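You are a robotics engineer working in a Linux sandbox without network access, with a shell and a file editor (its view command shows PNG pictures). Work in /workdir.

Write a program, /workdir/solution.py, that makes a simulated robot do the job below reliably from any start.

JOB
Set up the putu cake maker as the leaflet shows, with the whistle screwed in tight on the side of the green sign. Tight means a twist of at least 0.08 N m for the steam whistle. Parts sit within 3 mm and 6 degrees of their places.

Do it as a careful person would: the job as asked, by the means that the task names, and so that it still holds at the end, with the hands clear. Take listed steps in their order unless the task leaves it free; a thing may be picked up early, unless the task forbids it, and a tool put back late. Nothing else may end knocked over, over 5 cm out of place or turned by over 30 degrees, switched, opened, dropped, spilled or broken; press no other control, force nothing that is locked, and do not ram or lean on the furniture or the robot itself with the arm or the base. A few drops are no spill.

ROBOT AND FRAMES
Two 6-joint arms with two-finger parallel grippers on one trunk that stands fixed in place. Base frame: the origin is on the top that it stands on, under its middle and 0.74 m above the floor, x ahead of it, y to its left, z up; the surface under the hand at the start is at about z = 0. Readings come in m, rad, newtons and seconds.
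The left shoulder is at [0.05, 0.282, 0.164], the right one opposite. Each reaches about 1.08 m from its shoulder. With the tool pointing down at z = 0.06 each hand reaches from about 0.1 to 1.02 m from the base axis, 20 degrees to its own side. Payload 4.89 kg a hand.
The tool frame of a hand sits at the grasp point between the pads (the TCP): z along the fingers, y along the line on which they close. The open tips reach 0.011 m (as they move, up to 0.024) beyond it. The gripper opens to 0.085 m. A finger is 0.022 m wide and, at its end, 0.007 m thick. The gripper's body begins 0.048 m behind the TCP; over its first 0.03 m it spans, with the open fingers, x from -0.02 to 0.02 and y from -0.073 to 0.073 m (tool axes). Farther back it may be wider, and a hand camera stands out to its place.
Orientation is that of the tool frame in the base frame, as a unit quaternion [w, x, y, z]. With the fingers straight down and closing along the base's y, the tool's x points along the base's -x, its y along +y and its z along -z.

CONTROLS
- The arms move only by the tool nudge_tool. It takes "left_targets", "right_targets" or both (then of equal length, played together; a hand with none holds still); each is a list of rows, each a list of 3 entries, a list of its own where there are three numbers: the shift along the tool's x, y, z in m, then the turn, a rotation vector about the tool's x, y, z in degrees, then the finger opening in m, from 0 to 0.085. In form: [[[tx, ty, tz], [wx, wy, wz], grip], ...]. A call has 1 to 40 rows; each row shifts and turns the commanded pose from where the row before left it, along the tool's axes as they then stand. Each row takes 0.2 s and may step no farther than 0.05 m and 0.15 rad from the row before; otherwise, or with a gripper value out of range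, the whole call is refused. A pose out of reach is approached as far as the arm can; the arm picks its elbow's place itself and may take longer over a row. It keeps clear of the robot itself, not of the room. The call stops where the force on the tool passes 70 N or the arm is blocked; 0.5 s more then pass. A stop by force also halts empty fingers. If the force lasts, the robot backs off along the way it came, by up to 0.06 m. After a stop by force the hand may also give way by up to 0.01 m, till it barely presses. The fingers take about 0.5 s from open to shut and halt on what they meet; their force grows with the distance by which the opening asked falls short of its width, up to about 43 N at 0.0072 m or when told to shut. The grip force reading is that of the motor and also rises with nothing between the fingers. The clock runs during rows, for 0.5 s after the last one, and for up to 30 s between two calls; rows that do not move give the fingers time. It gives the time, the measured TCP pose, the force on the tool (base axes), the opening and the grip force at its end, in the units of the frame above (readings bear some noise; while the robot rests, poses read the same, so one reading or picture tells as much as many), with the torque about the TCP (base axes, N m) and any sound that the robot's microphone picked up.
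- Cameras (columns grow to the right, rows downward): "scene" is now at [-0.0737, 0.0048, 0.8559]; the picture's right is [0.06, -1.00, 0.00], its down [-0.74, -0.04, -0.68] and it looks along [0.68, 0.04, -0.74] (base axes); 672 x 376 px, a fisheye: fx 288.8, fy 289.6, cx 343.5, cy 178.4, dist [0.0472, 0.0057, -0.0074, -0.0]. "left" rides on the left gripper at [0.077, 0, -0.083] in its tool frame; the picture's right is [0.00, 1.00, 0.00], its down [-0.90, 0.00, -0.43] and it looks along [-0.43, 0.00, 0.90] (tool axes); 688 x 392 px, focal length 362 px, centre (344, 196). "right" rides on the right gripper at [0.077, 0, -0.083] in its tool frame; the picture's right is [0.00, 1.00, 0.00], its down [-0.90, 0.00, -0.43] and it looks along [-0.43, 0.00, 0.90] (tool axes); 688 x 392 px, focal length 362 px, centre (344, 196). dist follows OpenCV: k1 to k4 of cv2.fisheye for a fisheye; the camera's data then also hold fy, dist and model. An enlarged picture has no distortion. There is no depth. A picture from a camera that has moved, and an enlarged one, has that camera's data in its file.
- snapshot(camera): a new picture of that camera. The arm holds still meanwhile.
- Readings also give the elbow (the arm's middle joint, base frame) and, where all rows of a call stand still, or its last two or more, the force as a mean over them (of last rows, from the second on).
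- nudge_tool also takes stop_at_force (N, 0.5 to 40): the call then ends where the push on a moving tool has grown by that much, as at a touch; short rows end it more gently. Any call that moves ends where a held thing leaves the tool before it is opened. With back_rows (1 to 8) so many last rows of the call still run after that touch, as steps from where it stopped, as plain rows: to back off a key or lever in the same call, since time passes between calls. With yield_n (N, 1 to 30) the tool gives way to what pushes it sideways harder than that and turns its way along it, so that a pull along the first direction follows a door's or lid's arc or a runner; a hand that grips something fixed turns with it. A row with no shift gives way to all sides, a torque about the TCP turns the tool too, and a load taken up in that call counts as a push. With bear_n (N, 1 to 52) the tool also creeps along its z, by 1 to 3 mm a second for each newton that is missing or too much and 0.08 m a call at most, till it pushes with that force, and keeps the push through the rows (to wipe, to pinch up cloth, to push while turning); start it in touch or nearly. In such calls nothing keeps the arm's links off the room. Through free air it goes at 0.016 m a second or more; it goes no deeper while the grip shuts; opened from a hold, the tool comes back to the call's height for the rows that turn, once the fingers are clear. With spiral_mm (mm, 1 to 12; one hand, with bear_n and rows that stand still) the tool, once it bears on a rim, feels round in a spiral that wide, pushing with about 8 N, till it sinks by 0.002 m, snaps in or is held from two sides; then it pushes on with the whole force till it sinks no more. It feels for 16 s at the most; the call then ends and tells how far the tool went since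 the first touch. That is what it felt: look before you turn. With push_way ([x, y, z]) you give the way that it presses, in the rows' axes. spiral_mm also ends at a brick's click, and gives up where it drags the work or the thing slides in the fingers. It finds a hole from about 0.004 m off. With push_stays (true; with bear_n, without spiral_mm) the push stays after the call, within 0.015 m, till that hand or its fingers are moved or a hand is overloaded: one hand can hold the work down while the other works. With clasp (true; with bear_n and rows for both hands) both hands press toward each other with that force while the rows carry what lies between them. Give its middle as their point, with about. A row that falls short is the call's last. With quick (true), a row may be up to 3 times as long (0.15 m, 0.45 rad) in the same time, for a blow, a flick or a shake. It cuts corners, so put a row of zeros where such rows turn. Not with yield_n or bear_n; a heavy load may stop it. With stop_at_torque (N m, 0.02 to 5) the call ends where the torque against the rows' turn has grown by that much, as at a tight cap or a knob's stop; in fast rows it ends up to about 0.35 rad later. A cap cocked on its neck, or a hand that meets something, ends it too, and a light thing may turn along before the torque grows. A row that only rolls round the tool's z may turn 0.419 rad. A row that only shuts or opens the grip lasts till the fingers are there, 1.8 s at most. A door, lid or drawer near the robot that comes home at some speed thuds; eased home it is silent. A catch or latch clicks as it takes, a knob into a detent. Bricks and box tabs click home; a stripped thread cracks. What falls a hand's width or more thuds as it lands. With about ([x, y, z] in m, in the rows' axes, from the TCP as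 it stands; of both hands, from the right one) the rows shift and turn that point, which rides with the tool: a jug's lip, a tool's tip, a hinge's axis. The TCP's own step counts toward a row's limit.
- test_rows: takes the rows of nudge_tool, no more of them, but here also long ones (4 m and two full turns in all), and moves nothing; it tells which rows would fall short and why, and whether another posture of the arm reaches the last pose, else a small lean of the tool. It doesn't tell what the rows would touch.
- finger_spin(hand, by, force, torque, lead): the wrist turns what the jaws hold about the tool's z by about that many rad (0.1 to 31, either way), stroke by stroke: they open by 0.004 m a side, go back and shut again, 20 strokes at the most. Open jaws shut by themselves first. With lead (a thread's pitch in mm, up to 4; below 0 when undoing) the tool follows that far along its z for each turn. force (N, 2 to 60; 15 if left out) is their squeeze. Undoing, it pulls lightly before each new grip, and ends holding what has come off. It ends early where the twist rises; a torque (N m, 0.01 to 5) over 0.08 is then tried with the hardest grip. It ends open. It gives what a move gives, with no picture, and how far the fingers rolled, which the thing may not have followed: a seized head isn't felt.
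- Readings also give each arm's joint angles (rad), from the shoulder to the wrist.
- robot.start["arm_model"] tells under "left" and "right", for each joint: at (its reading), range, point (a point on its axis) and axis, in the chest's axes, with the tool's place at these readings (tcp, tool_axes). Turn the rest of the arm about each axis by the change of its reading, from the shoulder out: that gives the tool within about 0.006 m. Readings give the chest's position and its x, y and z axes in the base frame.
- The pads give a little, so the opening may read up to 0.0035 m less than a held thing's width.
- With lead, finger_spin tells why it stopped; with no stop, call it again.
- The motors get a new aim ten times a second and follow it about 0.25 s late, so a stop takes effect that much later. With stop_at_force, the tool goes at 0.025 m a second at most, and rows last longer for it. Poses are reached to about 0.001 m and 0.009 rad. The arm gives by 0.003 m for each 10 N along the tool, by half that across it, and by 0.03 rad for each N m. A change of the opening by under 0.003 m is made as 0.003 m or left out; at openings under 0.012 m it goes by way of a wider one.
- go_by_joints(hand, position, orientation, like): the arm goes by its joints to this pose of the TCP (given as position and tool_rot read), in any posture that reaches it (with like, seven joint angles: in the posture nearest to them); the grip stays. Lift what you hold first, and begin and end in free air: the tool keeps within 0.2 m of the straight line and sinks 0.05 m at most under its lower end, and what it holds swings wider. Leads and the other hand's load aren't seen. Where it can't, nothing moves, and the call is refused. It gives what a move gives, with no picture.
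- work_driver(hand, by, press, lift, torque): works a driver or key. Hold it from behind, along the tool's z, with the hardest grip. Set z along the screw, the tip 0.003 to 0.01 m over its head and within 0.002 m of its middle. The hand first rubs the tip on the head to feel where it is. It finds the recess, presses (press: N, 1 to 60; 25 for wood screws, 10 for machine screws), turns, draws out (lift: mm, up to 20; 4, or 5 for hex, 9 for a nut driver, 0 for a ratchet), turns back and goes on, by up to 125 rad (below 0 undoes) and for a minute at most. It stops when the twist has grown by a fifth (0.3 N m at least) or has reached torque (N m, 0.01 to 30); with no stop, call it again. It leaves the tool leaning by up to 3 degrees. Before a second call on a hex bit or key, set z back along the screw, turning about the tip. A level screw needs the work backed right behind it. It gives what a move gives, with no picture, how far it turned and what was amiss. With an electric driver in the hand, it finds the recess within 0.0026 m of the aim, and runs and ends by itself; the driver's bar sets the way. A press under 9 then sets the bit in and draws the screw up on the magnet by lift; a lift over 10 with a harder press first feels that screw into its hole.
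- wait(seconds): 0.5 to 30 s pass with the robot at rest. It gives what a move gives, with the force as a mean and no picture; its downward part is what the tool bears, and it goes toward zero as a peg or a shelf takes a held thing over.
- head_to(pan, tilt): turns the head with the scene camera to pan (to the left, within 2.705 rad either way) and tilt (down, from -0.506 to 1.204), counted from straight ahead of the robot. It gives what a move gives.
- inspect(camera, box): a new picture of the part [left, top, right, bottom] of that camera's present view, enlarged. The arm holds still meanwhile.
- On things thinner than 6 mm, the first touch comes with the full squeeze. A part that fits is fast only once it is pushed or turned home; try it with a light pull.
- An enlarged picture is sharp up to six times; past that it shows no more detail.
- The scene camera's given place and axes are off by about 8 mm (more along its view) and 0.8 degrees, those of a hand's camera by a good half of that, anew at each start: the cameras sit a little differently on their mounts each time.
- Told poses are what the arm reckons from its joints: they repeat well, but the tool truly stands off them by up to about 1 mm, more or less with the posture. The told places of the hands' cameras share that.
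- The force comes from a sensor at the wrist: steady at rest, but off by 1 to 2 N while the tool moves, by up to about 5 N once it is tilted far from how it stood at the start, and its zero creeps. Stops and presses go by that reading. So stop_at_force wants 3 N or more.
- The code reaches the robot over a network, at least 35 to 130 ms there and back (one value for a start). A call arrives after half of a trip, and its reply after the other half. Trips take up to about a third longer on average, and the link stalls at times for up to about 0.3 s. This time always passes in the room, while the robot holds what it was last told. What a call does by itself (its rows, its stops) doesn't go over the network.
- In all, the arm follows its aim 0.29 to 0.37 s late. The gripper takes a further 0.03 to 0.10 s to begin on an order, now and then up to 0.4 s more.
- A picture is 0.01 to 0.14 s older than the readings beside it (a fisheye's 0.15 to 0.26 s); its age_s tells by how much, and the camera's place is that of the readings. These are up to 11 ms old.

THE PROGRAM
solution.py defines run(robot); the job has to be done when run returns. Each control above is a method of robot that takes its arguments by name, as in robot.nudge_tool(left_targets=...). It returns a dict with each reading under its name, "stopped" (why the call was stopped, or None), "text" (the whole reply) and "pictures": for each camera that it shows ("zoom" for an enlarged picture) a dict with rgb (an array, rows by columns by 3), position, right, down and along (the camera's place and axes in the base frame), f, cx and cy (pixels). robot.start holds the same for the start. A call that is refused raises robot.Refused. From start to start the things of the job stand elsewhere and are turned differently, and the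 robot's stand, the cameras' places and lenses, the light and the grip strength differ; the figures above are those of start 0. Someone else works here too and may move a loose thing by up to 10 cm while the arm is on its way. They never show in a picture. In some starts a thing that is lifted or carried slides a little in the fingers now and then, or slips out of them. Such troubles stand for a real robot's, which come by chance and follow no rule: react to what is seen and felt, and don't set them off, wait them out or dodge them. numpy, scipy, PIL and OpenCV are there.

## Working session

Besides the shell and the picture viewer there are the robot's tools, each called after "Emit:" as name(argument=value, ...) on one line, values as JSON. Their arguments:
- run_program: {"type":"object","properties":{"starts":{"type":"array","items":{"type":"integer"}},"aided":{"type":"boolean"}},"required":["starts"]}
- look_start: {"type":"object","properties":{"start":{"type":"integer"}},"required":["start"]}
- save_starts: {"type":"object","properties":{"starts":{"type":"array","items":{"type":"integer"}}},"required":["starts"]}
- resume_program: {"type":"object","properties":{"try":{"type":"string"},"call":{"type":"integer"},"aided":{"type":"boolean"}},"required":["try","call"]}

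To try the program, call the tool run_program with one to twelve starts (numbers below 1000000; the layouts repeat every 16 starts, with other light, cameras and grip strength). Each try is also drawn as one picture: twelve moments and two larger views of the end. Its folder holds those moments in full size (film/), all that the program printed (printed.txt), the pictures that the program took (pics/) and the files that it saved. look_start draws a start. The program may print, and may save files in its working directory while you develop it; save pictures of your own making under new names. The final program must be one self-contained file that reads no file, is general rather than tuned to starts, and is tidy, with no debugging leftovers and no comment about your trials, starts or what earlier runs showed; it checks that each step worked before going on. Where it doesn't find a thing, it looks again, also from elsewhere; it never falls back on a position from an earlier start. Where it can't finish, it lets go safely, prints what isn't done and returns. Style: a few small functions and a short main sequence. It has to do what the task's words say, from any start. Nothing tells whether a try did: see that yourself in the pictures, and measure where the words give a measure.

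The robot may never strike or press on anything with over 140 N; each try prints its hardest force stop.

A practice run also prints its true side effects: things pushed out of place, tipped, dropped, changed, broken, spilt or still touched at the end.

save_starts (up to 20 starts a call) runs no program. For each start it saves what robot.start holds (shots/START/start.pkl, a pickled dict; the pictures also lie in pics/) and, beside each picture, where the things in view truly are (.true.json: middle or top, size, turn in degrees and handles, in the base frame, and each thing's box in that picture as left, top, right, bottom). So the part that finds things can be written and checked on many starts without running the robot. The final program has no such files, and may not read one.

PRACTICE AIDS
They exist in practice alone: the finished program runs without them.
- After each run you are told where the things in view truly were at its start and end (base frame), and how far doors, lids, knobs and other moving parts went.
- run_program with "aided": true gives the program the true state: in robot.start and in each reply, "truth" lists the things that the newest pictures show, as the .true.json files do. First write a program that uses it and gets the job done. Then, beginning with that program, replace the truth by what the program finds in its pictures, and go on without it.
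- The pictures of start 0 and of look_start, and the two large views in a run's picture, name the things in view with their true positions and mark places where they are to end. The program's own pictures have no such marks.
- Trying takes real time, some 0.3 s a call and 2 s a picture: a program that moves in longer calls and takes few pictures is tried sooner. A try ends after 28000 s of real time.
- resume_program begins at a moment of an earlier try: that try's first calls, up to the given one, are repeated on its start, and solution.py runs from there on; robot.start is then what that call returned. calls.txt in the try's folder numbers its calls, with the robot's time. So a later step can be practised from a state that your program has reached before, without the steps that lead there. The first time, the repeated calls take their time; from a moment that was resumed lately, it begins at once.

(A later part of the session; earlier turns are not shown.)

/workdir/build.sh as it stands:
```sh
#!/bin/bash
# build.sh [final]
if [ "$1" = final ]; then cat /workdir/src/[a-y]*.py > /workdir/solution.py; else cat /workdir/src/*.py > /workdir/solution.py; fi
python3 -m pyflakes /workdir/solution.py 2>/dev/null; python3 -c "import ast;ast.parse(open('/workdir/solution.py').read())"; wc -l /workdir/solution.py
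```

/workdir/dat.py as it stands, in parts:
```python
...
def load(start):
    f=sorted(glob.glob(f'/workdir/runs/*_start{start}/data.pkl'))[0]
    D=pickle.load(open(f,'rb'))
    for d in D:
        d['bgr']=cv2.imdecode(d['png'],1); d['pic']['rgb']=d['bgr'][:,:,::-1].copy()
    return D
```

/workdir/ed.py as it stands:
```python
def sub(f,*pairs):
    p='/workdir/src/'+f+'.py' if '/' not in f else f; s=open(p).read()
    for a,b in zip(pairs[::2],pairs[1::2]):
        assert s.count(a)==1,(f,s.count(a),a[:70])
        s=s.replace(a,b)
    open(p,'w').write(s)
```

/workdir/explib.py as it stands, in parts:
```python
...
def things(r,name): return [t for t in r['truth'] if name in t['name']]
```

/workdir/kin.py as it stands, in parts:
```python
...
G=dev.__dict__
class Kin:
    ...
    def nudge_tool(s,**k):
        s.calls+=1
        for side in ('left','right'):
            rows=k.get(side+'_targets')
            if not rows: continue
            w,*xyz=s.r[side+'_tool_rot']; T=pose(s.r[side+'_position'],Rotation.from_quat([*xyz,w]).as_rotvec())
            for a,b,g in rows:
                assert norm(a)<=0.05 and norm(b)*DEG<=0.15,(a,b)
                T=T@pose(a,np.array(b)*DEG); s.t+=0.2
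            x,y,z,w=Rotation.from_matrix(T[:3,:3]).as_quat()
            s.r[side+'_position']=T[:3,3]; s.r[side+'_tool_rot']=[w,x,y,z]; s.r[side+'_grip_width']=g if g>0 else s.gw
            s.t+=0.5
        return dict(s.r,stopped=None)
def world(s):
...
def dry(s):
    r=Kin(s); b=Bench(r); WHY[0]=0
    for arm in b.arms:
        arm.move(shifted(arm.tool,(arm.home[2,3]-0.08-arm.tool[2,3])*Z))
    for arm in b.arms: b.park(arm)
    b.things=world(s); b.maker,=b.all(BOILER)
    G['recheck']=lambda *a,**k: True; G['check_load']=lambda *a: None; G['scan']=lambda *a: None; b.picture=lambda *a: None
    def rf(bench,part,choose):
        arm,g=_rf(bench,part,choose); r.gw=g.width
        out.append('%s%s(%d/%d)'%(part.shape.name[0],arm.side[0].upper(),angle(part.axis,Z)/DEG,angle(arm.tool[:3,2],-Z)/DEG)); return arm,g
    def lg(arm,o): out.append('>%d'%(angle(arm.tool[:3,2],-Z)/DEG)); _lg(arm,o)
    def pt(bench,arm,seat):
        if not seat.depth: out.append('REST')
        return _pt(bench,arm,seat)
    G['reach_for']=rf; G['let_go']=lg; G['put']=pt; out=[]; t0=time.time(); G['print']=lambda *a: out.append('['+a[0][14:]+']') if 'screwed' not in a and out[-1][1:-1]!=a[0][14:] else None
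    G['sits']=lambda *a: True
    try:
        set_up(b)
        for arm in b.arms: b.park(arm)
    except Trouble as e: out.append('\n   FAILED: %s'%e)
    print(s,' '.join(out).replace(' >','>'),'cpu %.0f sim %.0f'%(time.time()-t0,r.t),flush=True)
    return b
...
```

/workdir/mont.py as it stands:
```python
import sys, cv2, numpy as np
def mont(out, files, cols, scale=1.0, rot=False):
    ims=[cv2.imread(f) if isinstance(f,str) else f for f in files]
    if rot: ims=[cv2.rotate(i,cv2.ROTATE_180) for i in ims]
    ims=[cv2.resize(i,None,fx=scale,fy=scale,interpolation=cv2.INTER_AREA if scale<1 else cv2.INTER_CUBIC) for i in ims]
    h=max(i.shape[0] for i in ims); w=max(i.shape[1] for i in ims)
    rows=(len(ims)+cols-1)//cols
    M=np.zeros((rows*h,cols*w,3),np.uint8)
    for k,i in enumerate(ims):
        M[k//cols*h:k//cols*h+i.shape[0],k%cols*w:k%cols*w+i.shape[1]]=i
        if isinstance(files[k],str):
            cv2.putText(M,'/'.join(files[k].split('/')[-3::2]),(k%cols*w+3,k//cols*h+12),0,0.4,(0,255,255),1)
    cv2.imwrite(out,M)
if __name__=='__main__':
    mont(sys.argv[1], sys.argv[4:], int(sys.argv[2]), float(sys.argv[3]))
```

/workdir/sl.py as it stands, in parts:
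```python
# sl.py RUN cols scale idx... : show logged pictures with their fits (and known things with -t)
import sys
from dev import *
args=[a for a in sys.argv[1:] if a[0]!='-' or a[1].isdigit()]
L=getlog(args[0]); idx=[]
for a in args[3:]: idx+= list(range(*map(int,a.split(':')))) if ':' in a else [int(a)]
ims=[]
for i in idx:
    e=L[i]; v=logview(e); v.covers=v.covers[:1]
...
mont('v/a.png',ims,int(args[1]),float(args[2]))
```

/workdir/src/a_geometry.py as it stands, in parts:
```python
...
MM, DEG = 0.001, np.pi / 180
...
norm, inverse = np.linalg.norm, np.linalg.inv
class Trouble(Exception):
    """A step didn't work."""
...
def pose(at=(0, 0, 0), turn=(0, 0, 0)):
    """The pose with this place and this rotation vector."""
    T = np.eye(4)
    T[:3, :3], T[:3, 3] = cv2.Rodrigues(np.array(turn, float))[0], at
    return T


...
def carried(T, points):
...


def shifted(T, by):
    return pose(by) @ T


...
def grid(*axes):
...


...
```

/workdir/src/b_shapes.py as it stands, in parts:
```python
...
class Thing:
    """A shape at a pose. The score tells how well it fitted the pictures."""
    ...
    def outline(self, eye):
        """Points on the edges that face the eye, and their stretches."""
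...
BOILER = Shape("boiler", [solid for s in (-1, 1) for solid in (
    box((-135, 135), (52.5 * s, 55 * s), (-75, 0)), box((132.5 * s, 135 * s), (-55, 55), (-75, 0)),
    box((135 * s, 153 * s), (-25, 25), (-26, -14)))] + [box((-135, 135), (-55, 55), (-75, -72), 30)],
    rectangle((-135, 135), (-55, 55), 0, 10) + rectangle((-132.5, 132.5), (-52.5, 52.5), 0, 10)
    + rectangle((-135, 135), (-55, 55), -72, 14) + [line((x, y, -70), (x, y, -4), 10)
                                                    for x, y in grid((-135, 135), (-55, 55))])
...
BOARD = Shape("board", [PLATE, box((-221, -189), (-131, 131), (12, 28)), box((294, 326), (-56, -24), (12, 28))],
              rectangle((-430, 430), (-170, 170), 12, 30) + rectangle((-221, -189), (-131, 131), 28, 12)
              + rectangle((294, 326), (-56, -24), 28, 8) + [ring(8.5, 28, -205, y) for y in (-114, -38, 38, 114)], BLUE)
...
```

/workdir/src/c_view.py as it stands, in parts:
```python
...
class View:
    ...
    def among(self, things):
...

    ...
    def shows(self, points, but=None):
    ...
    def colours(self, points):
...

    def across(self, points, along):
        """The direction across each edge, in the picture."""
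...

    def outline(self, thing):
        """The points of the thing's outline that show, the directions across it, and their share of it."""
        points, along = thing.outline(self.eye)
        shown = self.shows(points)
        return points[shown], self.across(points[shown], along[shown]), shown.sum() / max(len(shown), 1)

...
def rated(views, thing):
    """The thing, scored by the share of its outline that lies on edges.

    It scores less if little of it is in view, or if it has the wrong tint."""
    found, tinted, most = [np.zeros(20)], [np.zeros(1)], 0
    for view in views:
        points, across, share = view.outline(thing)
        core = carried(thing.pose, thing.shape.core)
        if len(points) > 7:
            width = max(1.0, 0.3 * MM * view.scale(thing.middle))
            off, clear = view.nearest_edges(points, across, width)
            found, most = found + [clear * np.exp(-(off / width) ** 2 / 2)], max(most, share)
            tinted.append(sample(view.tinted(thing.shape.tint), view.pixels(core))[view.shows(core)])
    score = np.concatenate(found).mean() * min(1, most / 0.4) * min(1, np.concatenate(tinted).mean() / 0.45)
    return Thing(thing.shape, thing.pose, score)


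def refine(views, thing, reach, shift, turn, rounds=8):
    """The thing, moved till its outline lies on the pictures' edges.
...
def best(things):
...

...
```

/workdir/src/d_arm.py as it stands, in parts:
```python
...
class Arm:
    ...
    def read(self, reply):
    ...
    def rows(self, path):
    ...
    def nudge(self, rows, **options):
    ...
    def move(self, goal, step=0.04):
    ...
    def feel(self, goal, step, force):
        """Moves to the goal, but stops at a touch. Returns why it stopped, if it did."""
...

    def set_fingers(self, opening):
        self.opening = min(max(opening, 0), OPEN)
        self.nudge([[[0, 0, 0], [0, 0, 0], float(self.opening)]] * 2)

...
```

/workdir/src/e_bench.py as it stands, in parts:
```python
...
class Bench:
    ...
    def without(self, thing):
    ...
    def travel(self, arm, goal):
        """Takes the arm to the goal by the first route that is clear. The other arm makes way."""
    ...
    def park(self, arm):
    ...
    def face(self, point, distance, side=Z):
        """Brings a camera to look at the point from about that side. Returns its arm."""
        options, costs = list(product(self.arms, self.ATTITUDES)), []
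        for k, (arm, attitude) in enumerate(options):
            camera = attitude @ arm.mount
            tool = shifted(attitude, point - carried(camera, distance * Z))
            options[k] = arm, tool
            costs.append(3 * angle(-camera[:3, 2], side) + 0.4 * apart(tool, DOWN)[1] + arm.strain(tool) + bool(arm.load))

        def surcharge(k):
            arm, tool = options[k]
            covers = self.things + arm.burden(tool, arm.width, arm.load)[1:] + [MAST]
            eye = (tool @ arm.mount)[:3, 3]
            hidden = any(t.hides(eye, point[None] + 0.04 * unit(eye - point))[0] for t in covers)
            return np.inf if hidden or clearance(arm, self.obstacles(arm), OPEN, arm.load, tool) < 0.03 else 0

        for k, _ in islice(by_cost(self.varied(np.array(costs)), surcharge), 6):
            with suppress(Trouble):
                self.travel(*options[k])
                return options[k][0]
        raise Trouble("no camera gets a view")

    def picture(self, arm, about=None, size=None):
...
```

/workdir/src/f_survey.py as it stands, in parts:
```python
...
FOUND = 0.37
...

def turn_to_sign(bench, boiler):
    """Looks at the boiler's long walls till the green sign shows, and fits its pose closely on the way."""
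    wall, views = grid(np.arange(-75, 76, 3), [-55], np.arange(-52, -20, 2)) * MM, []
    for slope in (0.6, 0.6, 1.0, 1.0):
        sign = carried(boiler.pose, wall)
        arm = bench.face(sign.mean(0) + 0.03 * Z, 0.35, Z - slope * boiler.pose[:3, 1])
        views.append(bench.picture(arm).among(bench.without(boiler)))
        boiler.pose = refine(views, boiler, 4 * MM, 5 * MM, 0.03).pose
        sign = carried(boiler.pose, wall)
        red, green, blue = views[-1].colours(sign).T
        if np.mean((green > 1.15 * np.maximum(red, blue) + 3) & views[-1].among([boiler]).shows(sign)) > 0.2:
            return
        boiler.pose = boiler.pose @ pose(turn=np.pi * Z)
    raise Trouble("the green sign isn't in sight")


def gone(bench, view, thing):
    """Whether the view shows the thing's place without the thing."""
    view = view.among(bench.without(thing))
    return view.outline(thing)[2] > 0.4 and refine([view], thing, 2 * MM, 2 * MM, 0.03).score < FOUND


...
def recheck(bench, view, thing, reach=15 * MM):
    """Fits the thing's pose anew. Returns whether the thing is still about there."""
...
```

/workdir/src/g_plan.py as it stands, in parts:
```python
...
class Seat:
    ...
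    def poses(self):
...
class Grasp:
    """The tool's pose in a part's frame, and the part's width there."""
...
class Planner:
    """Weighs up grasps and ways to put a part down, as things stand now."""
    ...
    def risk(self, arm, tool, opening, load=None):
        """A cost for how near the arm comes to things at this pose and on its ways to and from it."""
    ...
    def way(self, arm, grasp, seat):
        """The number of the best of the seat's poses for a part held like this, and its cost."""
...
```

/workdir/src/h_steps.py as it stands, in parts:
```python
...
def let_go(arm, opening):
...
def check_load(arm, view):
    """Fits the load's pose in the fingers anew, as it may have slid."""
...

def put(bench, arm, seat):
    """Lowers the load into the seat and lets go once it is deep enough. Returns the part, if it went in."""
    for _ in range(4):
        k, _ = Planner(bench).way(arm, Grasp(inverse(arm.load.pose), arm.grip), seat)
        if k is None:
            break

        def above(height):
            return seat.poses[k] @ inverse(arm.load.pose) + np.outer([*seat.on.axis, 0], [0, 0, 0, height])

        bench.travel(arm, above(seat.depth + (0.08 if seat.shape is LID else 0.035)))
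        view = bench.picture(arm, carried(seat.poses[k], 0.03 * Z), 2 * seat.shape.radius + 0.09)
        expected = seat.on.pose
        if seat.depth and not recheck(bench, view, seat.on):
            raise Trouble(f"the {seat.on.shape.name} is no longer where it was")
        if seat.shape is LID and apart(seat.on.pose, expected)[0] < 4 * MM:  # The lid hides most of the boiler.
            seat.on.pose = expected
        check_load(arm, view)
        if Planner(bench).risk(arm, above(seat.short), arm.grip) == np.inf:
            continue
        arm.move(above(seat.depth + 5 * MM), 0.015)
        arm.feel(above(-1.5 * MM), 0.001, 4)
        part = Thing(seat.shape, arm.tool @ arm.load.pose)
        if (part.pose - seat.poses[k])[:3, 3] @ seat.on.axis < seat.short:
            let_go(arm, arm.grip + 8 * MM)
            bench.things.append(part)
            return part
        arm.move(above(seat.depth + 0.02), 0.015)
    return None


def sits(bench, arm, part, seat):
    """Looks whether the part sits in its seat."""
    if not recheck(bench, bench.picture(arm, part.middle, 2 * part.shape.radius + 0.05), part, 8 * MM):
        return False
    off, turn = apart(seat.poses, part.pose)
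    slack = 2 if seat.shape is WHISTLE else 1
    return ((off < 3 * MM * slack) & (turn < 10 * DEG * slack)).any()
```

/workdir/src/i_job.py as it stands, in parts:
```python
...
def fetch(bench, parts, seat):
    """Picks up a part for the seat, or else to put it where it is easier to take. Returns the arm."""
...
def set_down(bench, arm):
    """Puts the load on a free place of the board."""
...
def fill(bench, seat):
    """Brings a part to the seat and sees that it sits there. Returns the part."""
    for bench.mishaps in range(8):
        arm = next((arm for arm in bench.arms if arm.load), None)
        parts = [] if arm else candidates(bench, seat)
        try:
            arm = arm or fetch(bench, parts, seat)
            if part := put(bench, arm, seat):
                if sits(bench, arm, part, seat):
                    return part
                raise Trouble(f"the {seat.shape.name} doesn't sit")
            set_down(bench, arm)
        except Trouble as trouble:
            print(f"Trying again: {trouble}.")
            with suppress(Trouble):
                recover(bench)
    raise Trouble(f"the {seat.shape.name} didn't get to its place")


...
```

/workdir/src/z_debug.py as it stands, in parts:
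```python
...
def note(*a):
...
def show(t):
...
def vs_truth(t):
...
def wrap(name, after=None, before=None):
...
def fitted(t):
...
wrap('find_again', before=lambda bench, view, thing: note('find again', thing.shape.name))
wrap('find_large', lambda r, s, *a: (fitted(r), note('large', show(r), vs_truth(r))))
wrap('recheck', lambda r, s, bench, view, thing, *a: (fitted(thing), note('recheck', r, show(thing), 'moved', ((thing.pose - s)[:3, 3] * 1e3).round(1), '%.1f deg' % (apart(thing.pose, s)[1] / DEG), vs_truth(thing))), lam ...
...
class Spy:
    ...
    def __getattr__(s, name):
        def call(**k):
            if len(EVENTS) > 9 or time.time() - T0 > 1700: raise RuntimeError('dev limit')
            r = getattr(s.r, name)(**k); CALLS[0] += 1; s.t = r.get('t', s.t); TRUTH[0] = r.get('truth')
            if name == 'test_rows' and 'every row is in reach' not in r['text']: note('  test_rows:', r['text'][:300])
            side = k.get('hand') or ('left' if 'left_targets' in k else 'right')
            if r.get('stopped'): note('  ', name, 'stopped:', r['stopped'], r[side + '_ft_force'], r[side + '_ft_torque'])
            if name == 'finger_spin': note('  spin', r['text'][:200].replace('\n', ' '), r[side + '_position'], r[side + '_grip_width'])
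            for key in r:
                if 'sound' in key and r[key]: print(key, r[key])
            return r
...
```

Emit:
run_program(starts=[5,6,11], aided=true)

```text
start 5: the program ran to its end; ended at 715 s after 436 calls; force stops 0; side effects: putu nozzle1 is still touched; picture: runs/020_start5/film.png
truly, at the start (base frame, m): putu boiler middle [0.241, -0.15, 0.05], turned -104.0 degrees; boiler lid middle [0.43, -0.13, 0.03], turned -90.0 degrees; steam nozzle middle [0.22, 0.075, 0.034], turned -90.0 degrees; brass strainer middle [0.187, 0.172, 0.023], turned 151.0 degrees; steam nozzle middle [0.441, 0.234, 0.032], turned 88.0 degrees; brass strainer middle [0.296, 0.16, 0.023], turned -90.0 degrees; putu bamboo mould middle [0.282, -0.39, 0.042], turned 147.0 degrees; steam nozzle middle [0.415, 0.05, 0.033], turned 97.0 degrees; brass strainer middle [0.346, 0.227, 0.023], turned 98.0 degrees; putu bamboo mould middle [0.327, -0.484, 0.042], turned 83.0 degrees; steam nozzle middle [0.494, 0.054, 0.032], turned 54.0 degrees; brass strainer middle [0.364, 0.143, 0.023], turned -112.0 degrees; putu bamboo mould middle [0.466, -0.383, 0.042], turned 75.0 degrees; steam whistle middle [0.295, -0.44, 0.049], turned -90.0 degrees; putu cake maker leaflet middle [0.635, 0.11, 0.133], turned -90.0 degrees
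truly, at the end (base frame, m): putu boiler middle [0.241, -0.15, 0.05], turned -104.0 degrees; boiler lid middle [0.241, -0.149, 0.095], turned -104.0 degrees; steam nozzle middle [0.267, -0.046, 0.096], turned -88.0 degrees; brass strainer middle [0.187, 0.172, 0.023], turned 151.0 degrees; putu bamboo mould middle [0.207, -0.383, 0.042], turned 137.0 degrees; steam nozzle middle [0.354, 0.286, 0.556], turned 88.0 degrees; brass strainer middle [0.296, 0.16, 0.023], turned -90.0 degrees; putu bamboo mould middle [0.282, -0.39, 0.042], turned 147.0 degrees; steam nozzle middle [0.252, -0.107, 0.096], turned 83.0 degrees; brass strainer middle [0.346, 0.227, 0.023], turned 98.0 degrees; putu bamboo mould middle [0.327, -0.484, 0.042], turned 83.0 degrees; steam nozzle middle [0.23, -0.192, 0.096], turned -5.0 degrees; brass strainer middle [0.364, 0.143, 0.023], turned -112.0 degrees; putu bamboo mould middle [0.466, -0.383, 0.042], turned 75.0 degrees; steam whistle middle [0.202, -0.14, 0.111], turned -42.0 degrees
spy)
    ~~~~^^^^^
  File "solution.py", line 1342, in run
    bench.park(arm)
    ~~~~~~~~~~^^^^^
  File "solution.py", line 845, in park
    self.travel(arm, arm.home)
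    ~~~~~~~~~~~^^^^^^^^^^^^^^^
  File "solution.py", line 839, in travel
    if all(map(clear, path)) and arm.reaches(path):
                                 ~~~~~~~~~~~^^^^^^
  File "solution.py", line 709, in reaches
    reply = self.robot.test_rows(**{f"{self.side}_targets": self.rows(sparse)})
  File "solution.py", line 1404, in call
    if len(EVENTS) > 9 or time.time() - T0 > 1700: raise RuntimeError('dev limit')
                                                   ^^^^^^^^^^^^^^^^^^^^^^^^^^^^^^^
RuntimeError: dev limit

c92 p30 screwed True; c203 p49 the maker is no longer where it was.; c222 p54 the maker is no longer where it was.; c289 p59 the maker is no longer where it was.; c308 p64 the maker is no longer where it was.; c328 p68 the maker is no longer where it was.; c367 p73 the maker is no longer where it was.; c384 p76 the maker is no longer where it was.; c405 p81 the maker is no longer where it was.; c436 p84 Not done: the nozzle didn't get to its place.
real 1360 s, cpu 127 s, sim 714 s, calls 436, pictures 85

start 6: the program ran to its end; ended at 454 s after 217 calls; force stops 0; side effects: putu lid is still touched; picture: runs/020_start6/film.png
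truly, at the start (base frame, m): putu boiler middle [0.276, -0.178, 0.05], turned -90.0 degrees; boiler lid middle [0.517, -0.3, 0.029], turned -172.0 degrees; steam nozzle middle [0.176, 0.036, 0.032], turned 127.0 degrees; brass strainer middle [0.19, 0.178, 0.023], turned -35.0 degrees; steam nozzle middle [0.418, -0.154, 0.032], turned -148.0 degrees; brass strainer middle [0.334, 0.205, 0.023], turned 53.0 degrees; putu bamboo mould middle [0.332, -0.386, 0.042], turned 12.0 degrees; steam nozzle middle [0.31, 0.093, 0.032], turned 104.0 degrees; brass strainer middle [0.467, 0.183, 0.023], turned 158.0 degrees; steam nozzle middle [0.469, -0.072, 0.032], turned 45.0 degrees; brass strainer middle [0.417, 0.096, 0.023], turned 119.0 degrees; putu bamboo mould middle [0.408, -0.428, 0.042], turned 43.0 degrees; steam whistle middle [0.296, -0.488, 0.049], turned -90.0 degrees; putu cake maker leaflet middle [0.632, 0.018, 0.133], turned -90.0 degrees; blue work board middle [0.336, -0.178, 0.014], turned -90.0 degrees
truly, at the end (base frame, m): putu boiler middle [0.276, -0.178, 0.05], turned -90.0 degrees; boiler lid middle [0.349, -0.283, 0.548], turned -134.0 degrees; steam nozzle middle [0.176, 0.036, 0.032], turned 127.0 degrees; brass strainer middle [0.19, 0.178, 0.023], turned -35.0 degrees; steam nozzle middle [0.418, -0.154, 0.032], turned -148.0 degrees; brass strainer middle [0.334, 0.205, 0.023], turned 53.0 degrees; putu bamboo mould middle [0.332, -0.386, 0.042], turned 12.0 degrees; steam nozzle middle [0.31, 0.093, 0.032], turned 104.0 degrees; brass strainer middle [0.467, 0.183, 0.023], turned 158.0 degrees; putu bamboo mould middle [0.283, -0.571, 0.042], turned 105.0 degrees; steam nozzle middle [0.469, -0.072, 0.032], turned 45.0 degrees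; brass strainer middle [0.417, 0.096, 0.023], turned 119.0 degrees; putu bamboo mould middle [0.408, -0.428, 0.042], turned 43.0 degrees; steam whistle middle [0.296, -0.488, 0.049], turned -90.0 degrees
c65 p28 the boiler is no longer where it was.; c83 p34 the boiler is no longer where it was.; c101 p40 the boiler is no longer where it was.; c122 p49 the boiler is no longer where it was.; c144 p58 the boiler is no longer where it was.; c164 p65 the boiler is no longer where it was.; c184 p72 the boiler is no longer where it was.; c203 p78 the boiler is no longer where it was.; c215 p82 Not done: the lid didn't get to its place.
real 921 s, cpu 159 s, sim 454 s, calls 217, pictures 83

start 11: the program ran to its end; ended at 348 s after 212 calls; force stops 0; side effects: putu lid is still touched; picture: runs/020_start11/film.png
truly, at the start (base frame, m): putu boiler middle [0.275, -0.13, 0.05], turned -90.0 degrees; boiler lid middle [0.43, -0.13, 0.03], turned -90.0 degrees; steam nozzle middle [0.254, 0.227, 0.032], turned -99.0 degrees; brass strainer middle [0.178, 0.09, 0.023], turned 173.0 degrees; putu bamboo mould middle [0.227, -0.384, 0.042], turned -116.0 degrees; steam nozzle middle [0.296, 0.075, 0.034], turned -90.0 degrees; brass strainer middle [0.357, 0.14, 0.023], turned -76.0 degrees; putu bamboo mould middle [0.502, -0.406, 0.042], turned -96.0 degrees; steam nozzle middle [0.358, 0.217, 0.032], turned 96.0 degrees; brass strainer middle [0.469, 0.236, 0.023], turned 174.0 degrees; putu bamboo mould middle [0.395, -0.46, 0.042], turned -78.0 degrees; steam nozzle middle [0.448, 0.075, 0.034], turned -90.0 degrees; brass strainer middle [0.486, 0.164, 0.023], turned 108.0 degrees; putu bamboo mould middle [0.426, -0.382, 0.042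], turned -173.0 degrees; steam whistle middle [0.295, -0.44, 0.049], turned -90.0 degrees; putu cake maker leaflet middle [0.627, 0.107, 0.133], turned -90.0 degrees
truly, at the end (base frame, m): putu boiler middle [0.275, -0.13, 0.05], turned -90.0 degrees; boiler lid middle [0.349, -0.286, 0.554], turned -78.0 degrees; steam nozzle middle [0.254, 0.227, 0.032], turned -99.0 degrees; brass strainer middle [0.178, 0.09, 0.023], turned 173.0 degrees; putu bamboo mould middle [0.227, -0.384, 0.042], turned -116.0 degrees; steam nozzle middle [0.296, 0.075, 0.034], turned -90.0 degrees; brass strainer middle [0.357, 0.14, 0.023], turned -76.0 degrees; putu bamboo mould middle [0.502, -0.406, 0.042], turned -96.0 degrees; steam nozzle middle [0.358, 0.217, 0.032], turned 96.0 degrees; brass strainer middle [0.469, 0.236, 0.023], turned 174.0 degrees; putu bamboo mould middle [0.395, -0.46, 0.042], turned -78.0 degrees; steam nozzle middle [0.448, 0.075, 0.034], turned -90.0 degrees; brass strainer middle [0.486, 0.164, 0.023], turned 108.0 degrees; putu bamboo mould middle [0.426, -0.382, 0.042], turned -173.0 degrees; steam whistle middle [0.295, -0.44, 0.049], turned -90.0 degrees
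c70 p24 the lid doesn't sit.; c94 p28 the boiler is no longer where it was.; c110 p32 the boiler is no longer where it was.; c126 p36 the boiler is no longer where it was.; c148 p41 the boiler is no longer where it was.; c164 p45 the boiler is no longer where it was.; c180 p49 the boiler is no longer where it was.; c197 p54 the boiler is no longer where it was.; c210 p59 Not done: the lid didn't get to its place.
real 759 s, cpu 94 s, sim 348 s, calls 212, pictures 60
```

```bash
cd /workdir; sed -n '/fill whistle/,/Trying/p' runs/020_start5/log.txt | cut -c1-230 | grep -v "^c[0-9]* t[0-9]* p[0-9]* took"; echo; sed -n '/fill lid/,/Trying/p' runs/020_start6/log.txt | cut -c1-200;  sed -n '/fill lid/,/Trying/p' runs/020_start11/log.txt | cut -c1-200
python3 sl.py 020_start5 2 0.9 48 49; cp v/a.png v/a1.png; python3 sl.py 020_start6 2 0.9 28 34; cp v/a.png v/a2.png; python3 sl.py 020_start11 2 0.9 23 24;  python3 mont.py v/b.png 1 1 v/a1.png v/a2.png v/a.png
```

```text
c66 t116 p25 ======== fill whistle
c69 t120 p26 recheck True whistle [ 295.2 -440.4   49.2] tilt 0 yaw 0.0 score 0.56 moved [ 0.8 -0.7  5.1] 0.8 deg err [ 0.2 -0.4  0.2] (true tilt 0)
c71 t123 p26 reached right lean 15 grasp [ 1.9 -1.9 57. ] slant 15 w 0.019
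c76 t130 p27 recheck True maker [ 241.3 -149.2   61.8] tilt 0 yaw -103.6 score 0.66 moved [-0.   0.2 -0.2] 0.3 deg err [ 0.5 -0.3 -0.7] (true tilt 0)
c76 t130 p27 load whistle [ 201.9 -139.8  153. ] tilt 1 yaw 46.2 score 0.47 slid [0.4 0.1 0.1] 0.8 deg err [-0.1  0.2  1. ] (true tilt 1)
c78 t135 p27    nudge_tool stopped: stopped in row 14 (right hand): the force on the tool changed by as much as was asked; the commanded pose now lies on the row's line, as far along as the tool got [-0.6, -0.3, 1.0] [0.06, -0.06,
c80 t138 p27 put whistle  [  0. -40.  -9.] [ 0.2 -0.3  3.8]
c81 t138 p28 recheck True whistle [ 203.  -140.   113.8] tilt 0 yaw 46.7 score 0.57 moved [ 0.3  0.1 -0.4] 0.3 deg err [ 0.  -0.  -0.2] (true tilt 0)
c81 t138 p28 sits True [ 0.5 -0.2  3.4] 0.4 deg
c84 t141 p29 recheck True maker [ 242.  -149.2   61.4] tilt 0 yaw -103.4 score 0.72 moved [ 0.6 -0.  -0.4] 0.3 deg err [ 0.1 -0.3 -1.1] (true tilt 0)
c87 t172 p29   spin t: 171.8 left_position: [0.36, 0.2863, 0.5803] left_tool_rot: [-0.129, 0.0, 0.992, -0.001] left_ft_force: [0.2, 0.7, -0.2] left_mean force: [-0.03, 0.73, 0.09] left_ft_torque: [-0.13, 0.07, 0.0] left_ [0.2025, 
c88 t200 p29   spin t: 199.6 left_position: [0.36, 0.2863, 0.5803] left_tool_rot: [-0.129, 0.0, 0.992, -0.001] left_ft_force: [0.1, 0.8, 0.0] left_mean force: [-0.06, 0.68, 0.09] left_ft_torque: [-0.14, 0.05, 0.01] left_ [0.2024, 
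c89 t234 p29    finger_spin stopped: the twist at the wrist rose to the torque asked for [-0.4, -0.5, 0.2] [0.05, -0.04, 0.02]
c89 t234 p29   spin t: 234.5 left_position: [0.36, 0.2863, 0.5803] left_tool_rot: [-0.129, 0.0, 0.992, -0.001] left_ft_force: [-0.2, 0.8, 0.0] left_mean force: [-0.07, 0.64, 0.07] left_ft_torque: [-0.14, 0.01, 0.01] left [0.2027, 
c92 t238 p30 recheck True whistle [ 203.  -140.8  110.6] tilt 0 yaw 1.6 score 0.64 moved [ 0.  -0.7  0.6] 0.4 deg err [ 1.   0.2 -0.4] (true tilt 0)
c92 t238 p30 sits True [-0.1 -0.7  0.6] 0.4 deg
c92 t238 p30 ## screwed True
c92 t238 p30 ======== fill nozzle
c97 t247 p31 recheck True nozzle [220.1  75.2  33.1] tilt 1 yaw -0.0 score 0.68 moved [-1.2 -0.1  0.1] 1.2 deg err [ 0.1  0.2 -0.9] (true tilt 0)
c99 t251 p31 reached left lean 1 grasp [-0.   0.  44.7] slant 0 w 0.045
c104 t257 p32 recheck True maker [ 241.8 -150.    75.4] tilt 0 yaw -103.4 score 0.60 moved [-0.2 -0.8 -0. ] 0.1 deg err [ 0.9 -0.1 -1.1] (true tilt 0)
c104 t257 p32 load nozzle [266.2 -47.4 145. ] tilt 0 yaw 1.4 score 0.57 slid [ 0.2 -0.6 -0.5] 0.4 deg err [ 0.2 -0.4  0. ] (true tilt 1)
c106 t262 p32    nudge_tool stopped: stopped in row 10 (left hand): the force on the tool changed by as much as was asked; the commanded pose now lies on the row's line, as far along as the tool got [-0.1, 0.4, 0.5] [-0.05, 0.04, 
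c110 t265 p33 recheck True maker [ 242.1 -150.    75.5] tilt 0 yaw -103.6 score 0.62 moved [ 0.3 -0.   0.1] 0.2 deg err [ 1.2 -0.1 -1. ] (true tilt 0)
c110 t265 p33 load nozzle [266.5 -48.1 143.8] tilt 0 yaw 1.8 score 0.56 slid [-0.1  0.   0.1] 0.1 deg err [ 0.5 -0.1 -0.2] (true tilt 1)
c112 t269 p33    nudge_tool stopped: stopped in row 11 (left hand): the force on the tool changed by as much as was asked; the commanded pose now lies on the row's line, as far along as the tool got [-1.2, 0.1, 0.8] [-0.05, -0.04,
c116 t272 p34 recheck True maker [ 242.  -150.4   75.7] tilt 0 yaw -103.6 score 0.62 moved [-0.1 -0.3  0.2] 0.2 deg err [ 1.1 -0.4 -0.8] (true tilt 0)
c116 t272 p34 load nozzle [267.2 -48.4 143.9] tilt 0 yaw 1.3 score 0.57 slid [ 0.  0. -0.] 0.1 deg err [ 0.2 -0.4 -0.1] (true tilt 1)
c120 t283 p34 put nozzle  [-106.   -0.  -14.] [-0.   0.6  0.4]
c121 t283 p35 recheck True nozzle [267.3 -46.5  95.4] tilt 1 yaw 1.8 score 0.67 moved [-0.3  0.4 -0.4] 1.4 deg err [ 0.3  0.5 -0.6] (true tilt 0)
c121 t283 p35 sits True [ 0.3  1.  -0. ] 1.3 deg
c121 t283 p35 ======== fill nozzle
c126 t296 p36 recheck True nozzle [415.4  49.3  32. ] tilt 9 yaw -0.0 score 0.71 moved [-0.2  0.  -0.3] 2.4 deg err [0.4 0.3 0. ] (true tilt 8)
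c128 t300 p36 reached right lean 9 grasp [-0.   0.  44.7] slant 0 w 0.045
c133 t308 p37 recheck True maker [ 241.7 -149.8   75.8] tilt 0 yaw -103.8 score 0.62 moved [-0.4  0.6  0.1] 0.2 deg err [-0.3  0.2 -0.7] (true tilt 0)
c133 t308 p37 load nozzle [ 252.1 -108.3  143.5] tilt 1 yaw 46.2 score 0.56 slid [ 0.5 -0.1  0.1] 0.5 deg err [ 0.1 -0.3  0.5] (true tilt 1)
c135 t312 p37    nudge_tool stopped: stopped in row 11 (right hand): the force on the tool changed by as much as was asked; the commanded pose now lies on the row's line, as far along as the tool got [-0.7, -0.3, 0.9] [0.01, -0.01
c139 t315 p38 recheck True maker [ 242.  -149.8   76. ] tilt 0 yaw -103.8 score 0.63 moved [ 0.3 -0.1  0.1] 0.1 deg err [-0.   0.1 -0.5] (true tilt 0)
c139 t315 p38 load nozzle [ 252.2 -106.2  144.5] tilt 0 yaw 46.2 score 0.55 slid [ 0.1  0.  -0.2] 0.2 deg err [ 0.2 -0.2  0.5] (true tilt 1)
c141 t320 p38    nudge_tool stopped: stopped in row 10 (right hand): the force on the tool changed by as much as was asked; the commanded pose now lies on the row's line, as far along as the tool got [-0.6, 0.1, 0.0] [0.0, -0.01, 
c145 t323 p39 recheck True maker [ 242.  -150.    75.7] tilt 0 yaw -103.8 score 0.64 moved [-0.  -0.2 -0.3] 0.1 deg err [-0.  -0.1 -0.8] (true tilt 0)
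c145 t323 p39 load nozzle [ 251.9 -107.2  144.5] tilt 0 yaw 46.2 score 0.55 slid [-0.1 -0.   0.1] 0.4 deg err [-0.1 -0.2 -0.5] (true tilt 1)
c147 t327 p39    nudge_tool stopped: stopped in row 10 (right hand): the force on the tool changed by as much as was asked; the commanded pose now lies on the row's line, as far along as the tool got [-0.6, 0.0, 1.2] [0.0, 0.03, 0
c151 t330 p40 recheck True maker [ 242.  -150.    75.7] tilt 0 yaw -103.8 score 0.61 moved [-0. -0.  0.] 0.0 deg err [-0.1 -0.1 -0.8] (true tilt 0)
c151 t330 p40 load nozzle [ 252.2 -107.4  143.9] tilt 0 yaw 46.2 score 0.56 slid [ 0.1 -0.  -0.1] 0.1 deg err [-0.8 -0.4 -0.1] (true tilt 2)
c153 t334 p40    nudge_tool stopped: stopped in row 9 (right hand): the force on the tool changed by as much as was asked; the commanded pose now lies on the row's line, as far along as the tool got [-0.7, -0.3, 1.0] [0.03, -0.04,
c154 t336 p40 put nozzle  [-44.  -0. -14.] None
c157 t340 p41 load nozzle [415.3 -48.7  66. ] tilt 1 yaw 0.1 score 0.62 slid [-0.6 -0.   0.3] 1.5 deg err [0.3 0.3 0. ] (true tilt 1)
c159 t343 p41    nudge_tool stopped: stopped in row 7 (right hand): the force on the tool changed by as much as was asked; the commanded pose now lies on the row's line, as far along as the tool got [0.1, 0.0, 0.6] [-0.02, -0.04, 
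c161 t346 p41 put nozzle REST [-80.  80.  12.] [-0.   1.  -0.2]
c164 t350 p42 recheck True nozzle [414.8 -48.2  31.7] tilt 1 yaw 0.1 score 0.70 moved [-0.5 -0.2  0.5] 0.8 deg err [-0.2 -0.2 -0.3] (true tilt 0)
c166 t354 p42 reached right lean 1 grasp [-0.  -0.  44.7] slant 0 w 0.045
c171 t361 p43 recheck True maker [ 242.2 -150.    75.7] tilt 0 yaw -103.8 score 0.63 moved [0.2 0.  0. ] 0.1 deg err [ 0.1 -0.  -0.8] (true tilt 0)
c171 t361 p43 load nozzle [ 252.6 -108.8  143.8] tilt 0 yaw -13.6 score 0.58 slid [ 0.4 -0.1  0.2] 0.4 deg err [-0.4  0.2 -0.2] (true tilt 1)
c173 t367 p43    nudge_tool stopped: stopped in row 21 (right hand): the force on the tool changed by as much as was asked; the commanded pose now lies on the row's line, as far along as the tool got [-0.4, 0.1, 1.0] [0.02, -0.08,
c175 t371 p43 put nozzle  [-44.  -0. -14.] [-0.3 -0.4  0.7]
c176 t371 p44 recheck True nozzle [ 252.3 -107.6   95.5] tilt 1 yaw -14.2 score 0.63 moved [-0.5  0.1 -0.4] 1.3 deg err [ 0.3  0.4 -0.5] (true tilt 0)
c176 t371 p44 sits True [-0.2 -0.2  0.2] 1.6 deg
c176 t371 p44 ======== fill nozzle
c179 t377 p45 recheck True nozzle [494.2  54.1  31.5] tilt 0 yaw 0.0 score 0.71 moved [ 0.4 -1.3  0.6] 0.2 deg err [ 0.2  0.1 -0.5] (true tilt 0)
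c181 t381 p45 reached right lean 0 grasp [-0.   0.  44.7] slant 0 w 0.045
c186 t388 p46 recheck True maker [ 242.4 -150.6   75.7] tilt 0 yaw -103.7 score 0.65 moved [ 0.2 -0.6 -0.1] 0.2 deg err [ 0.3 -0.6 -0.8] (true tilt 0)
c186 t388 p46 load nozzle [ 231.3 -194.   142.9] tilt 1 yaw -58.7 score 0.45 slid [-0.8 -1.1  1.4] 0.1 deg err [ 0.3 -1.  -1.1] (true tilt 1)
c188 t395 p46    nudge_tool stopped: stopped in row 21 (right hand): the force on the tool changed by as much as was asked; the commanded pose now lies on the row's line, as far along as the tool got [-0.2, 0.0, 0.5] [0.01, -0.07,
c190 t398 p46 put nozzle  [ 44.   0. -14.] [-0.9 -0.2 -0.9]
c191 t398 p47 recheck True nozzle [ 230.8 -192.8   95.5] tilt 1 yaw -58.7 score 0.60 moved [-0.6  1.   1.2] 0.8 deg err [-0.2  0.2 -0.5] (true tilt 0)
c191 t398 p47 sits True [-1.1  0.6  0.3] 1.1 deg
c191 t398 p47 ======== fill nozzle
c196 t409 p48 recheck True nozzle [441.2 234.1  31.1] tilt 1 yaw -0.0 score 0.69 moved [ 1.1 -0.6  0.3] 0.8 deg err [ 0.2  0.1 -0.9] (true tilt 0)
c198 t412 p48 reached left lean 1 grasp [-0.   0.  44.7] slant 0 w 0.045
c203 t421 p49 recheck False maker [ 242.4 -150.6   75.7] tilt 0 yaw -103.7 score 0.65 moved [0. 0. 0.] 0.0 deg err [ 0.3 -0.6 -0.8] (true tilt 0)
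c203 t421 p49 put raised the maker is no longer where it was
c203 t421 p49 ## Trying again: the maker is no longer where it was.

c55 t108 p26 ======== fill lid
c58 t114 p27 recheck True lid [ 517.4 -301.1   28.5] tilt 5 yaw -171.9 score 0.75 moved [-0.7  0.4  4.6] 0.8 deg err [ 0.4 -1.1 -0.5] (true tilt 5)
c60 t118 p27 reached right lean 5 grasp [ 0.   4.  28.2] slant 0 w 0.022
c62 t121 p27 took lid grip 22.1 -> 22.1
c65 t127 p28 recheck False boiler [ 275.9 -178.7   48.4] tilt 1 yaw -90.0 score 0.65 moved [0. 0. 0.] 0.0 deg err [-0.1 -0.7 -1.6] (true tilt 0)
c65 t127 p28 put raised the boiler is no longer where it was
c65 t127 p28 ## Trying again: the boiler is no longer where it was.
c49 t86 p20 ======== fill lid
c52 t90 p21 recheck True lid [ 429.8 -130.4   29.4] tilt 0 yaw -90.1 score 0.74 moved [-0.  -0.3  0.6] 2.9 deg err [-0.2 -0.4 -0.6] (true tilt 0)
c54 t94 p21 reached right lean 0 grasp [-0.   4.  28.2] slant 0 w 0.022
c56 t97 p21 took lid grip 21.8 -> 21.8
c59 t101 p22 recheck True boiler [ 275.2 -129.    46.3] tilt 1 yaw -90.1 score 0.66 moved [0.3 1.3 0.3] 0.4 deg err [ 0.2  1.  -3.7] (true tilt 0)
c59 t101 p22 load lid [ 276.9 -130.7  180.7] tilt 1 yaw -90.1 score 0.62 slid [0.2 0.  0.1] 0.2 deg err [-0.1 -0.7 -0.3] (true tilt 1)
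c61 t106 p22    nudge_tool stopped: stopped in row 11 (right hand): the force on the tool changed by as much as was asked; the commanded pose now lies on the row's line, as far along as the tool got [
c65 t109 p23 recheck True boiler [ 275.6 -128.7   46.3] tilt 1 yaw -90.1 score 0.68 moved [0.6 1.6 0.2] 0.4 deg err [ 0.6  1.3 -3.7] (true tilt 0)
c65 t109 p23 load lid [ 276.6 -130.1  181.1] tilt 0 yaw -90.1 score 0.62 slid [-0.1  0.   0.1] 1.2 deg err [-0.4 -0.1  0.1] (true tilt 0)
c67 t116 p23    nudge_tool stopped: stopped in row 15 (right hand): the force on the tool changed by as much as was asked; the commanded pose now lies on the row's line, as far along as the tool got [
c69 t119 p23 put lid  [0. 0. 3.] [-0.2  0.5  3.4]
c70 t119 p24 recheck True lid [ 275.7 -129.4   94.2] tilt 0 yaw -90.1 score 0.70 moved [ 0.4  0.2 -0.3] 0.9 deg err [-0.3 -0.4 -0.8] (true tilt 0)
c70 t119 p24 sits False [0.2 0.8 3.2] 0.9 deg
c70 t119 p24 ## Trying again: the lid doesn't sit.
```

View /workdir/v/b.png

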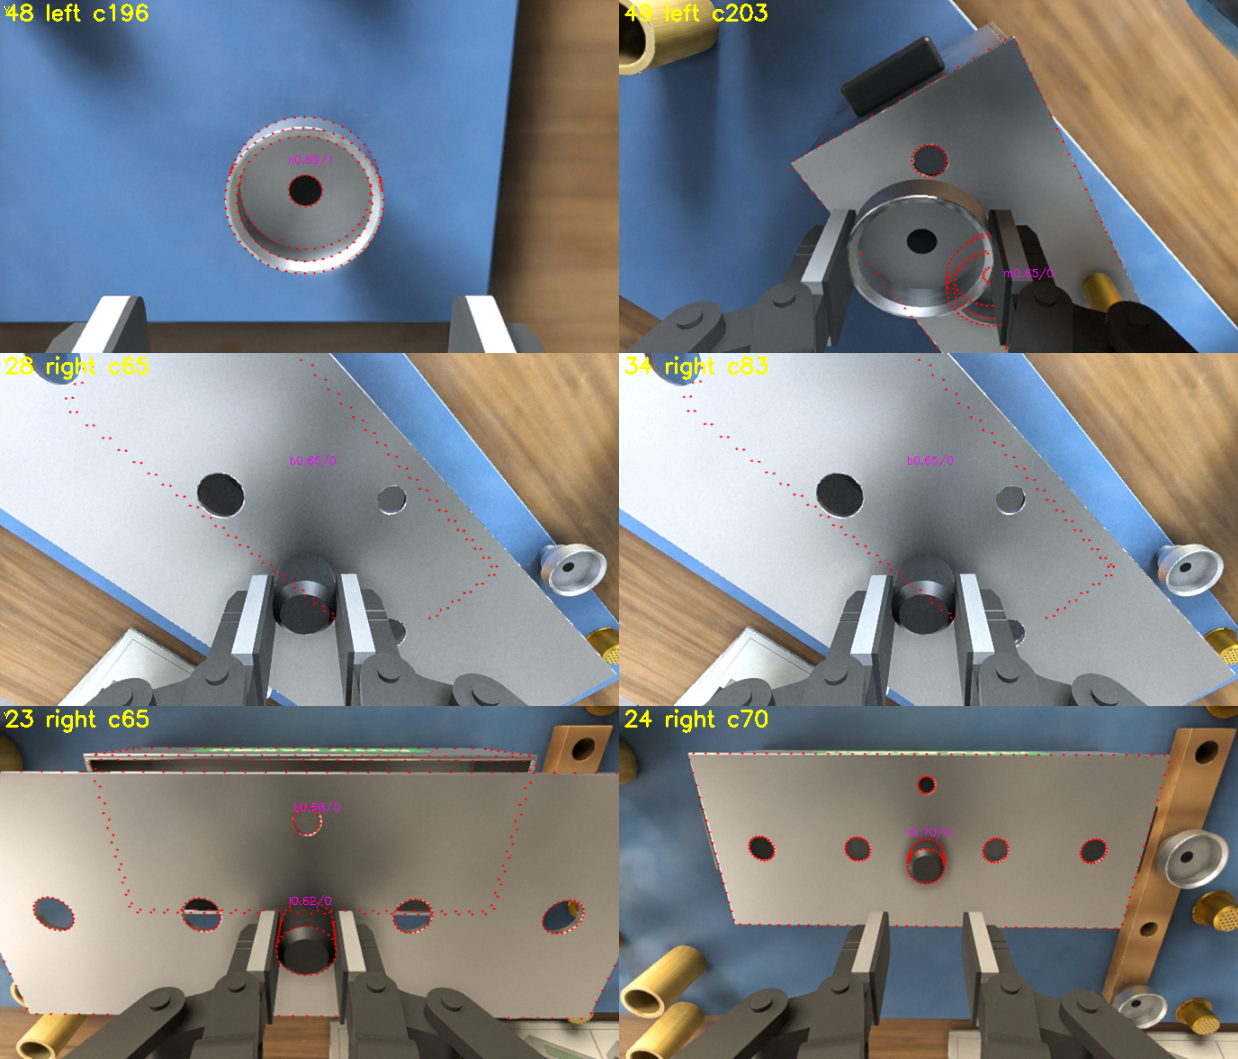

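```bash
cd /workdir && python3 - <<'E'
from ed import sub
sub('c_view','''        """The points of the thing's outline that show, the directions across it, and their share of it."""''','''        """The points of the thing's outline that show, the directions across it, and how nearly that is enough."""''',
'''        shown = self.shows(points)
        return points[shown], self.across(points[shown], along[shown]), shown.sum() / max(len(shown), 1)''','''        shown, lengths = self.shows(points), norm(along, axis=1)
        enough = min(lengths[shown].sum() / np.clip(0.4 * lengths.sum(), 0.01, 0.22), 1)
        return points[shown], self.across(points[shown], along[shown]), enough''',
'''        points, across, share = view.outline(thing)''','''        points, across, enough = view.outline(thing)''',
'''max(most, share)''','''max(most, enough)''','''* min(1, most / 0.4) *''','''* most *''')
sub('f_survey','''view.outline(thing)[2] > 0.4 and''','''view.outline(thing)[2] == 1 and''',
'''def turn_to_sign(bench, boiler):
    """Looks at the boiler's long walls till the green sign shows, and fits its pose closely on the way."""
    wall, views = grid(np.arange(-75, 76, 3), [-55], np.arange(-52, -20, 2)) * MM, []''','''def turn_to_sign(bench, boiler):
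    """Looks at the boiler's long walls till the green sign shows, and gives it the turn that agrees."""
    wall = grid(np.arange(-75, 76, 3), [-55], np.arange(-52, -20, 2)) * MM''',
'''        views.append(bench.picture(arm).among(bench.without(boiler)))
        boiler.pose = refine(views, boiler, 4 * MM, 5 * MM, 0.03).pose
        sign = carried(boiler.pose, wall)
        red, green, blue = views[-1].colours(sign).T
        if np.mean((green > 1.15 * np.maximum(red, blue) + 3) & views[-1].among([boiler]).shows(sign)) > 0.2:''','''        view = bench.picture(arm).among(bench.things)
        red, green, blue = view.colours(sign).T
        if np.mean((green > 1.15 * np.maximum(red, blue) + 3) & view.shows(sign)) > 0.2:''',
'''def gone(bench''','''def measure(bench, boiler):
    """Fits the boiler's pose closely, as the lid will hide it."""
    arm = bench.face(boiler.pose[:3, 3], 0.3)
    views = [bench.picture(arm, carried(boiler.pose, x * X), 0.16).among(bench.without(boiler)) for x in (-0.08, 0.08)]
    fit = best(refine(views, Thing(BOILER, shifted(boiler.pose, z * MM * Z)), 3 * MM, 5 * MM, 0.03) for z in (-3, 0, 3))
    if fit.score < FOUND:
        raise Trouble("the boiler is no longer where it was")
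    boiler.pose = fit.pose


def gone(bench''')
sub('d_arm','''    def set_fingers(self''','''    def wiggle(self, way):
        """Presses lightly this way and feels round till the load sinks."""
        self.nudge(self.rows([self.tool]), bear_n=8, spiral_mm=3, push_way=(way @ self.tool[:3, :3]).tolist())

    def set_fingers(self''')
s=open('/workdir/src/h_steps.py').read()
a=s.index('def put('); b=s.index('def sits(')
s=s[:a]+'''def put(bench, arm, seat):
    """Lowers the load into the seat and lets go once it rests there. Returns the part, unless there is no way."""
    def above(height):
        return shifted(seat.poses[k] @ inverse(arm.load.pose), height * seat.on.axis)

    def lacking():
        return (arm.tool - above(0))[:3, 3] @ seat.on.axis

    for _ in range(3):
        k, _ = Planner(bench).way(arm, Grasp(inverse(arm.load.pose), arm.grip), seat)
        if k is None:
            break
        bench.travel(arm, above(seat.depth + 0.035))
        view = bench.picture(arm, carried(seat.poses[k], 0.03 * Z), 2 * seat.shape.radius + 0.09)
        if seat.on.shape not in (BOARD, BOILER) and not recheck(bench, view, seat.on):
            raise Trouble("the maker is no longer where it was")
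        check_load(arm, view)
        if Planner(bench).risk(arm, above(seat.short), arm.grip) < np.inf:
            arm.move(above(seat.depth + 5 * MM), 0.015)
            arm.move(above(seat.depth + 4 * MM))
            touched = arm.feel(above(-5 * MM), 0.001, 4)
            if seat.short < lacking() < seat.depth + 3 * MM:
                arm.wiggle(-seat.on.axis)
            if not touched or lacking() > seat.short:
                arm.move(above(seat.depth + 0.02), 0.015)
                raise Trouble(f"the {seat.shape.name} doesn't go in")
            bench.things.append(Thing(seat.shape, arm.tool @ arm.load.pose))
            let_go(arm, arm.grip + 8 * MM)
            return bench.things[-1]
    return None


'''+s[b:]
open('/workdir/src/h_steps.py','w').write(s)
sub('i_job','''            arm = arm or fetch(bench, parts, seat)
''','''            if seat.on.shape is BOILER:
                measure(bench, seat.on)
            arm = arm or fetch(bench, parts, seat)
''')
sub('y_run','''        with suppress(Trouble):
            bench.park(arm)''','''        with suppress(Trouble):
            if arm.load:
                set_down(bench, arm)
        with suppress(Trouble):
            bench.park(arm)''')
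sub('z_debug',"wrap('find_large',","""wrap('measure', lambda r, s, bench, t: (fitted(t), note('measure', show(t), vs_truth(t))))
def wrapm(name):
    f = getattr(Arm, name)
    def g(arm, *a, **k):
        T = arm.tool; r = f(arm, *a, **k)
        if arm.load: note('  ', name, 'went', ((arm.tool - T)[:3, 3] * 1e3).round(1), 'short of goal', ((arm.tool - a[0])[:3, 3] * 1e3).round(1) if name == 'feel' else SPY[0].text, arm.force)
        return r
    setattr(Arm, name, g)
wrapm('feel'); wrapm('wiggle')
wrap('find_large',""",
"""            if r.get('stopped'): note(""","""            s.text = ' '.join(l for l in r['text'].split('\\n') if not l.startswith(('left_', 'right_', 'chest', 'head', 't:')))[:260]
            if r.get('stopped') and 'as much as was asked' not in r['stopped']: note(""",
"""r['text'][:200].replace('\\n', ' '), r[side""","""s.text, r[side""",
"len(EVENTS) > 9","len(EVENTS) > 6")
sub('/workdir/kin.py',"G['scan']=lambda *a: None;","G['scan']=G['measure']=G['look_again']=lambda *a: None;","        return dict(s.r,stopped=None)","        return dict(s.r,stopped='touch' if k.get('stop_at_force')==4 else None)")
E
./build.sh
```

```text
1453 /workdir/solution.py
```

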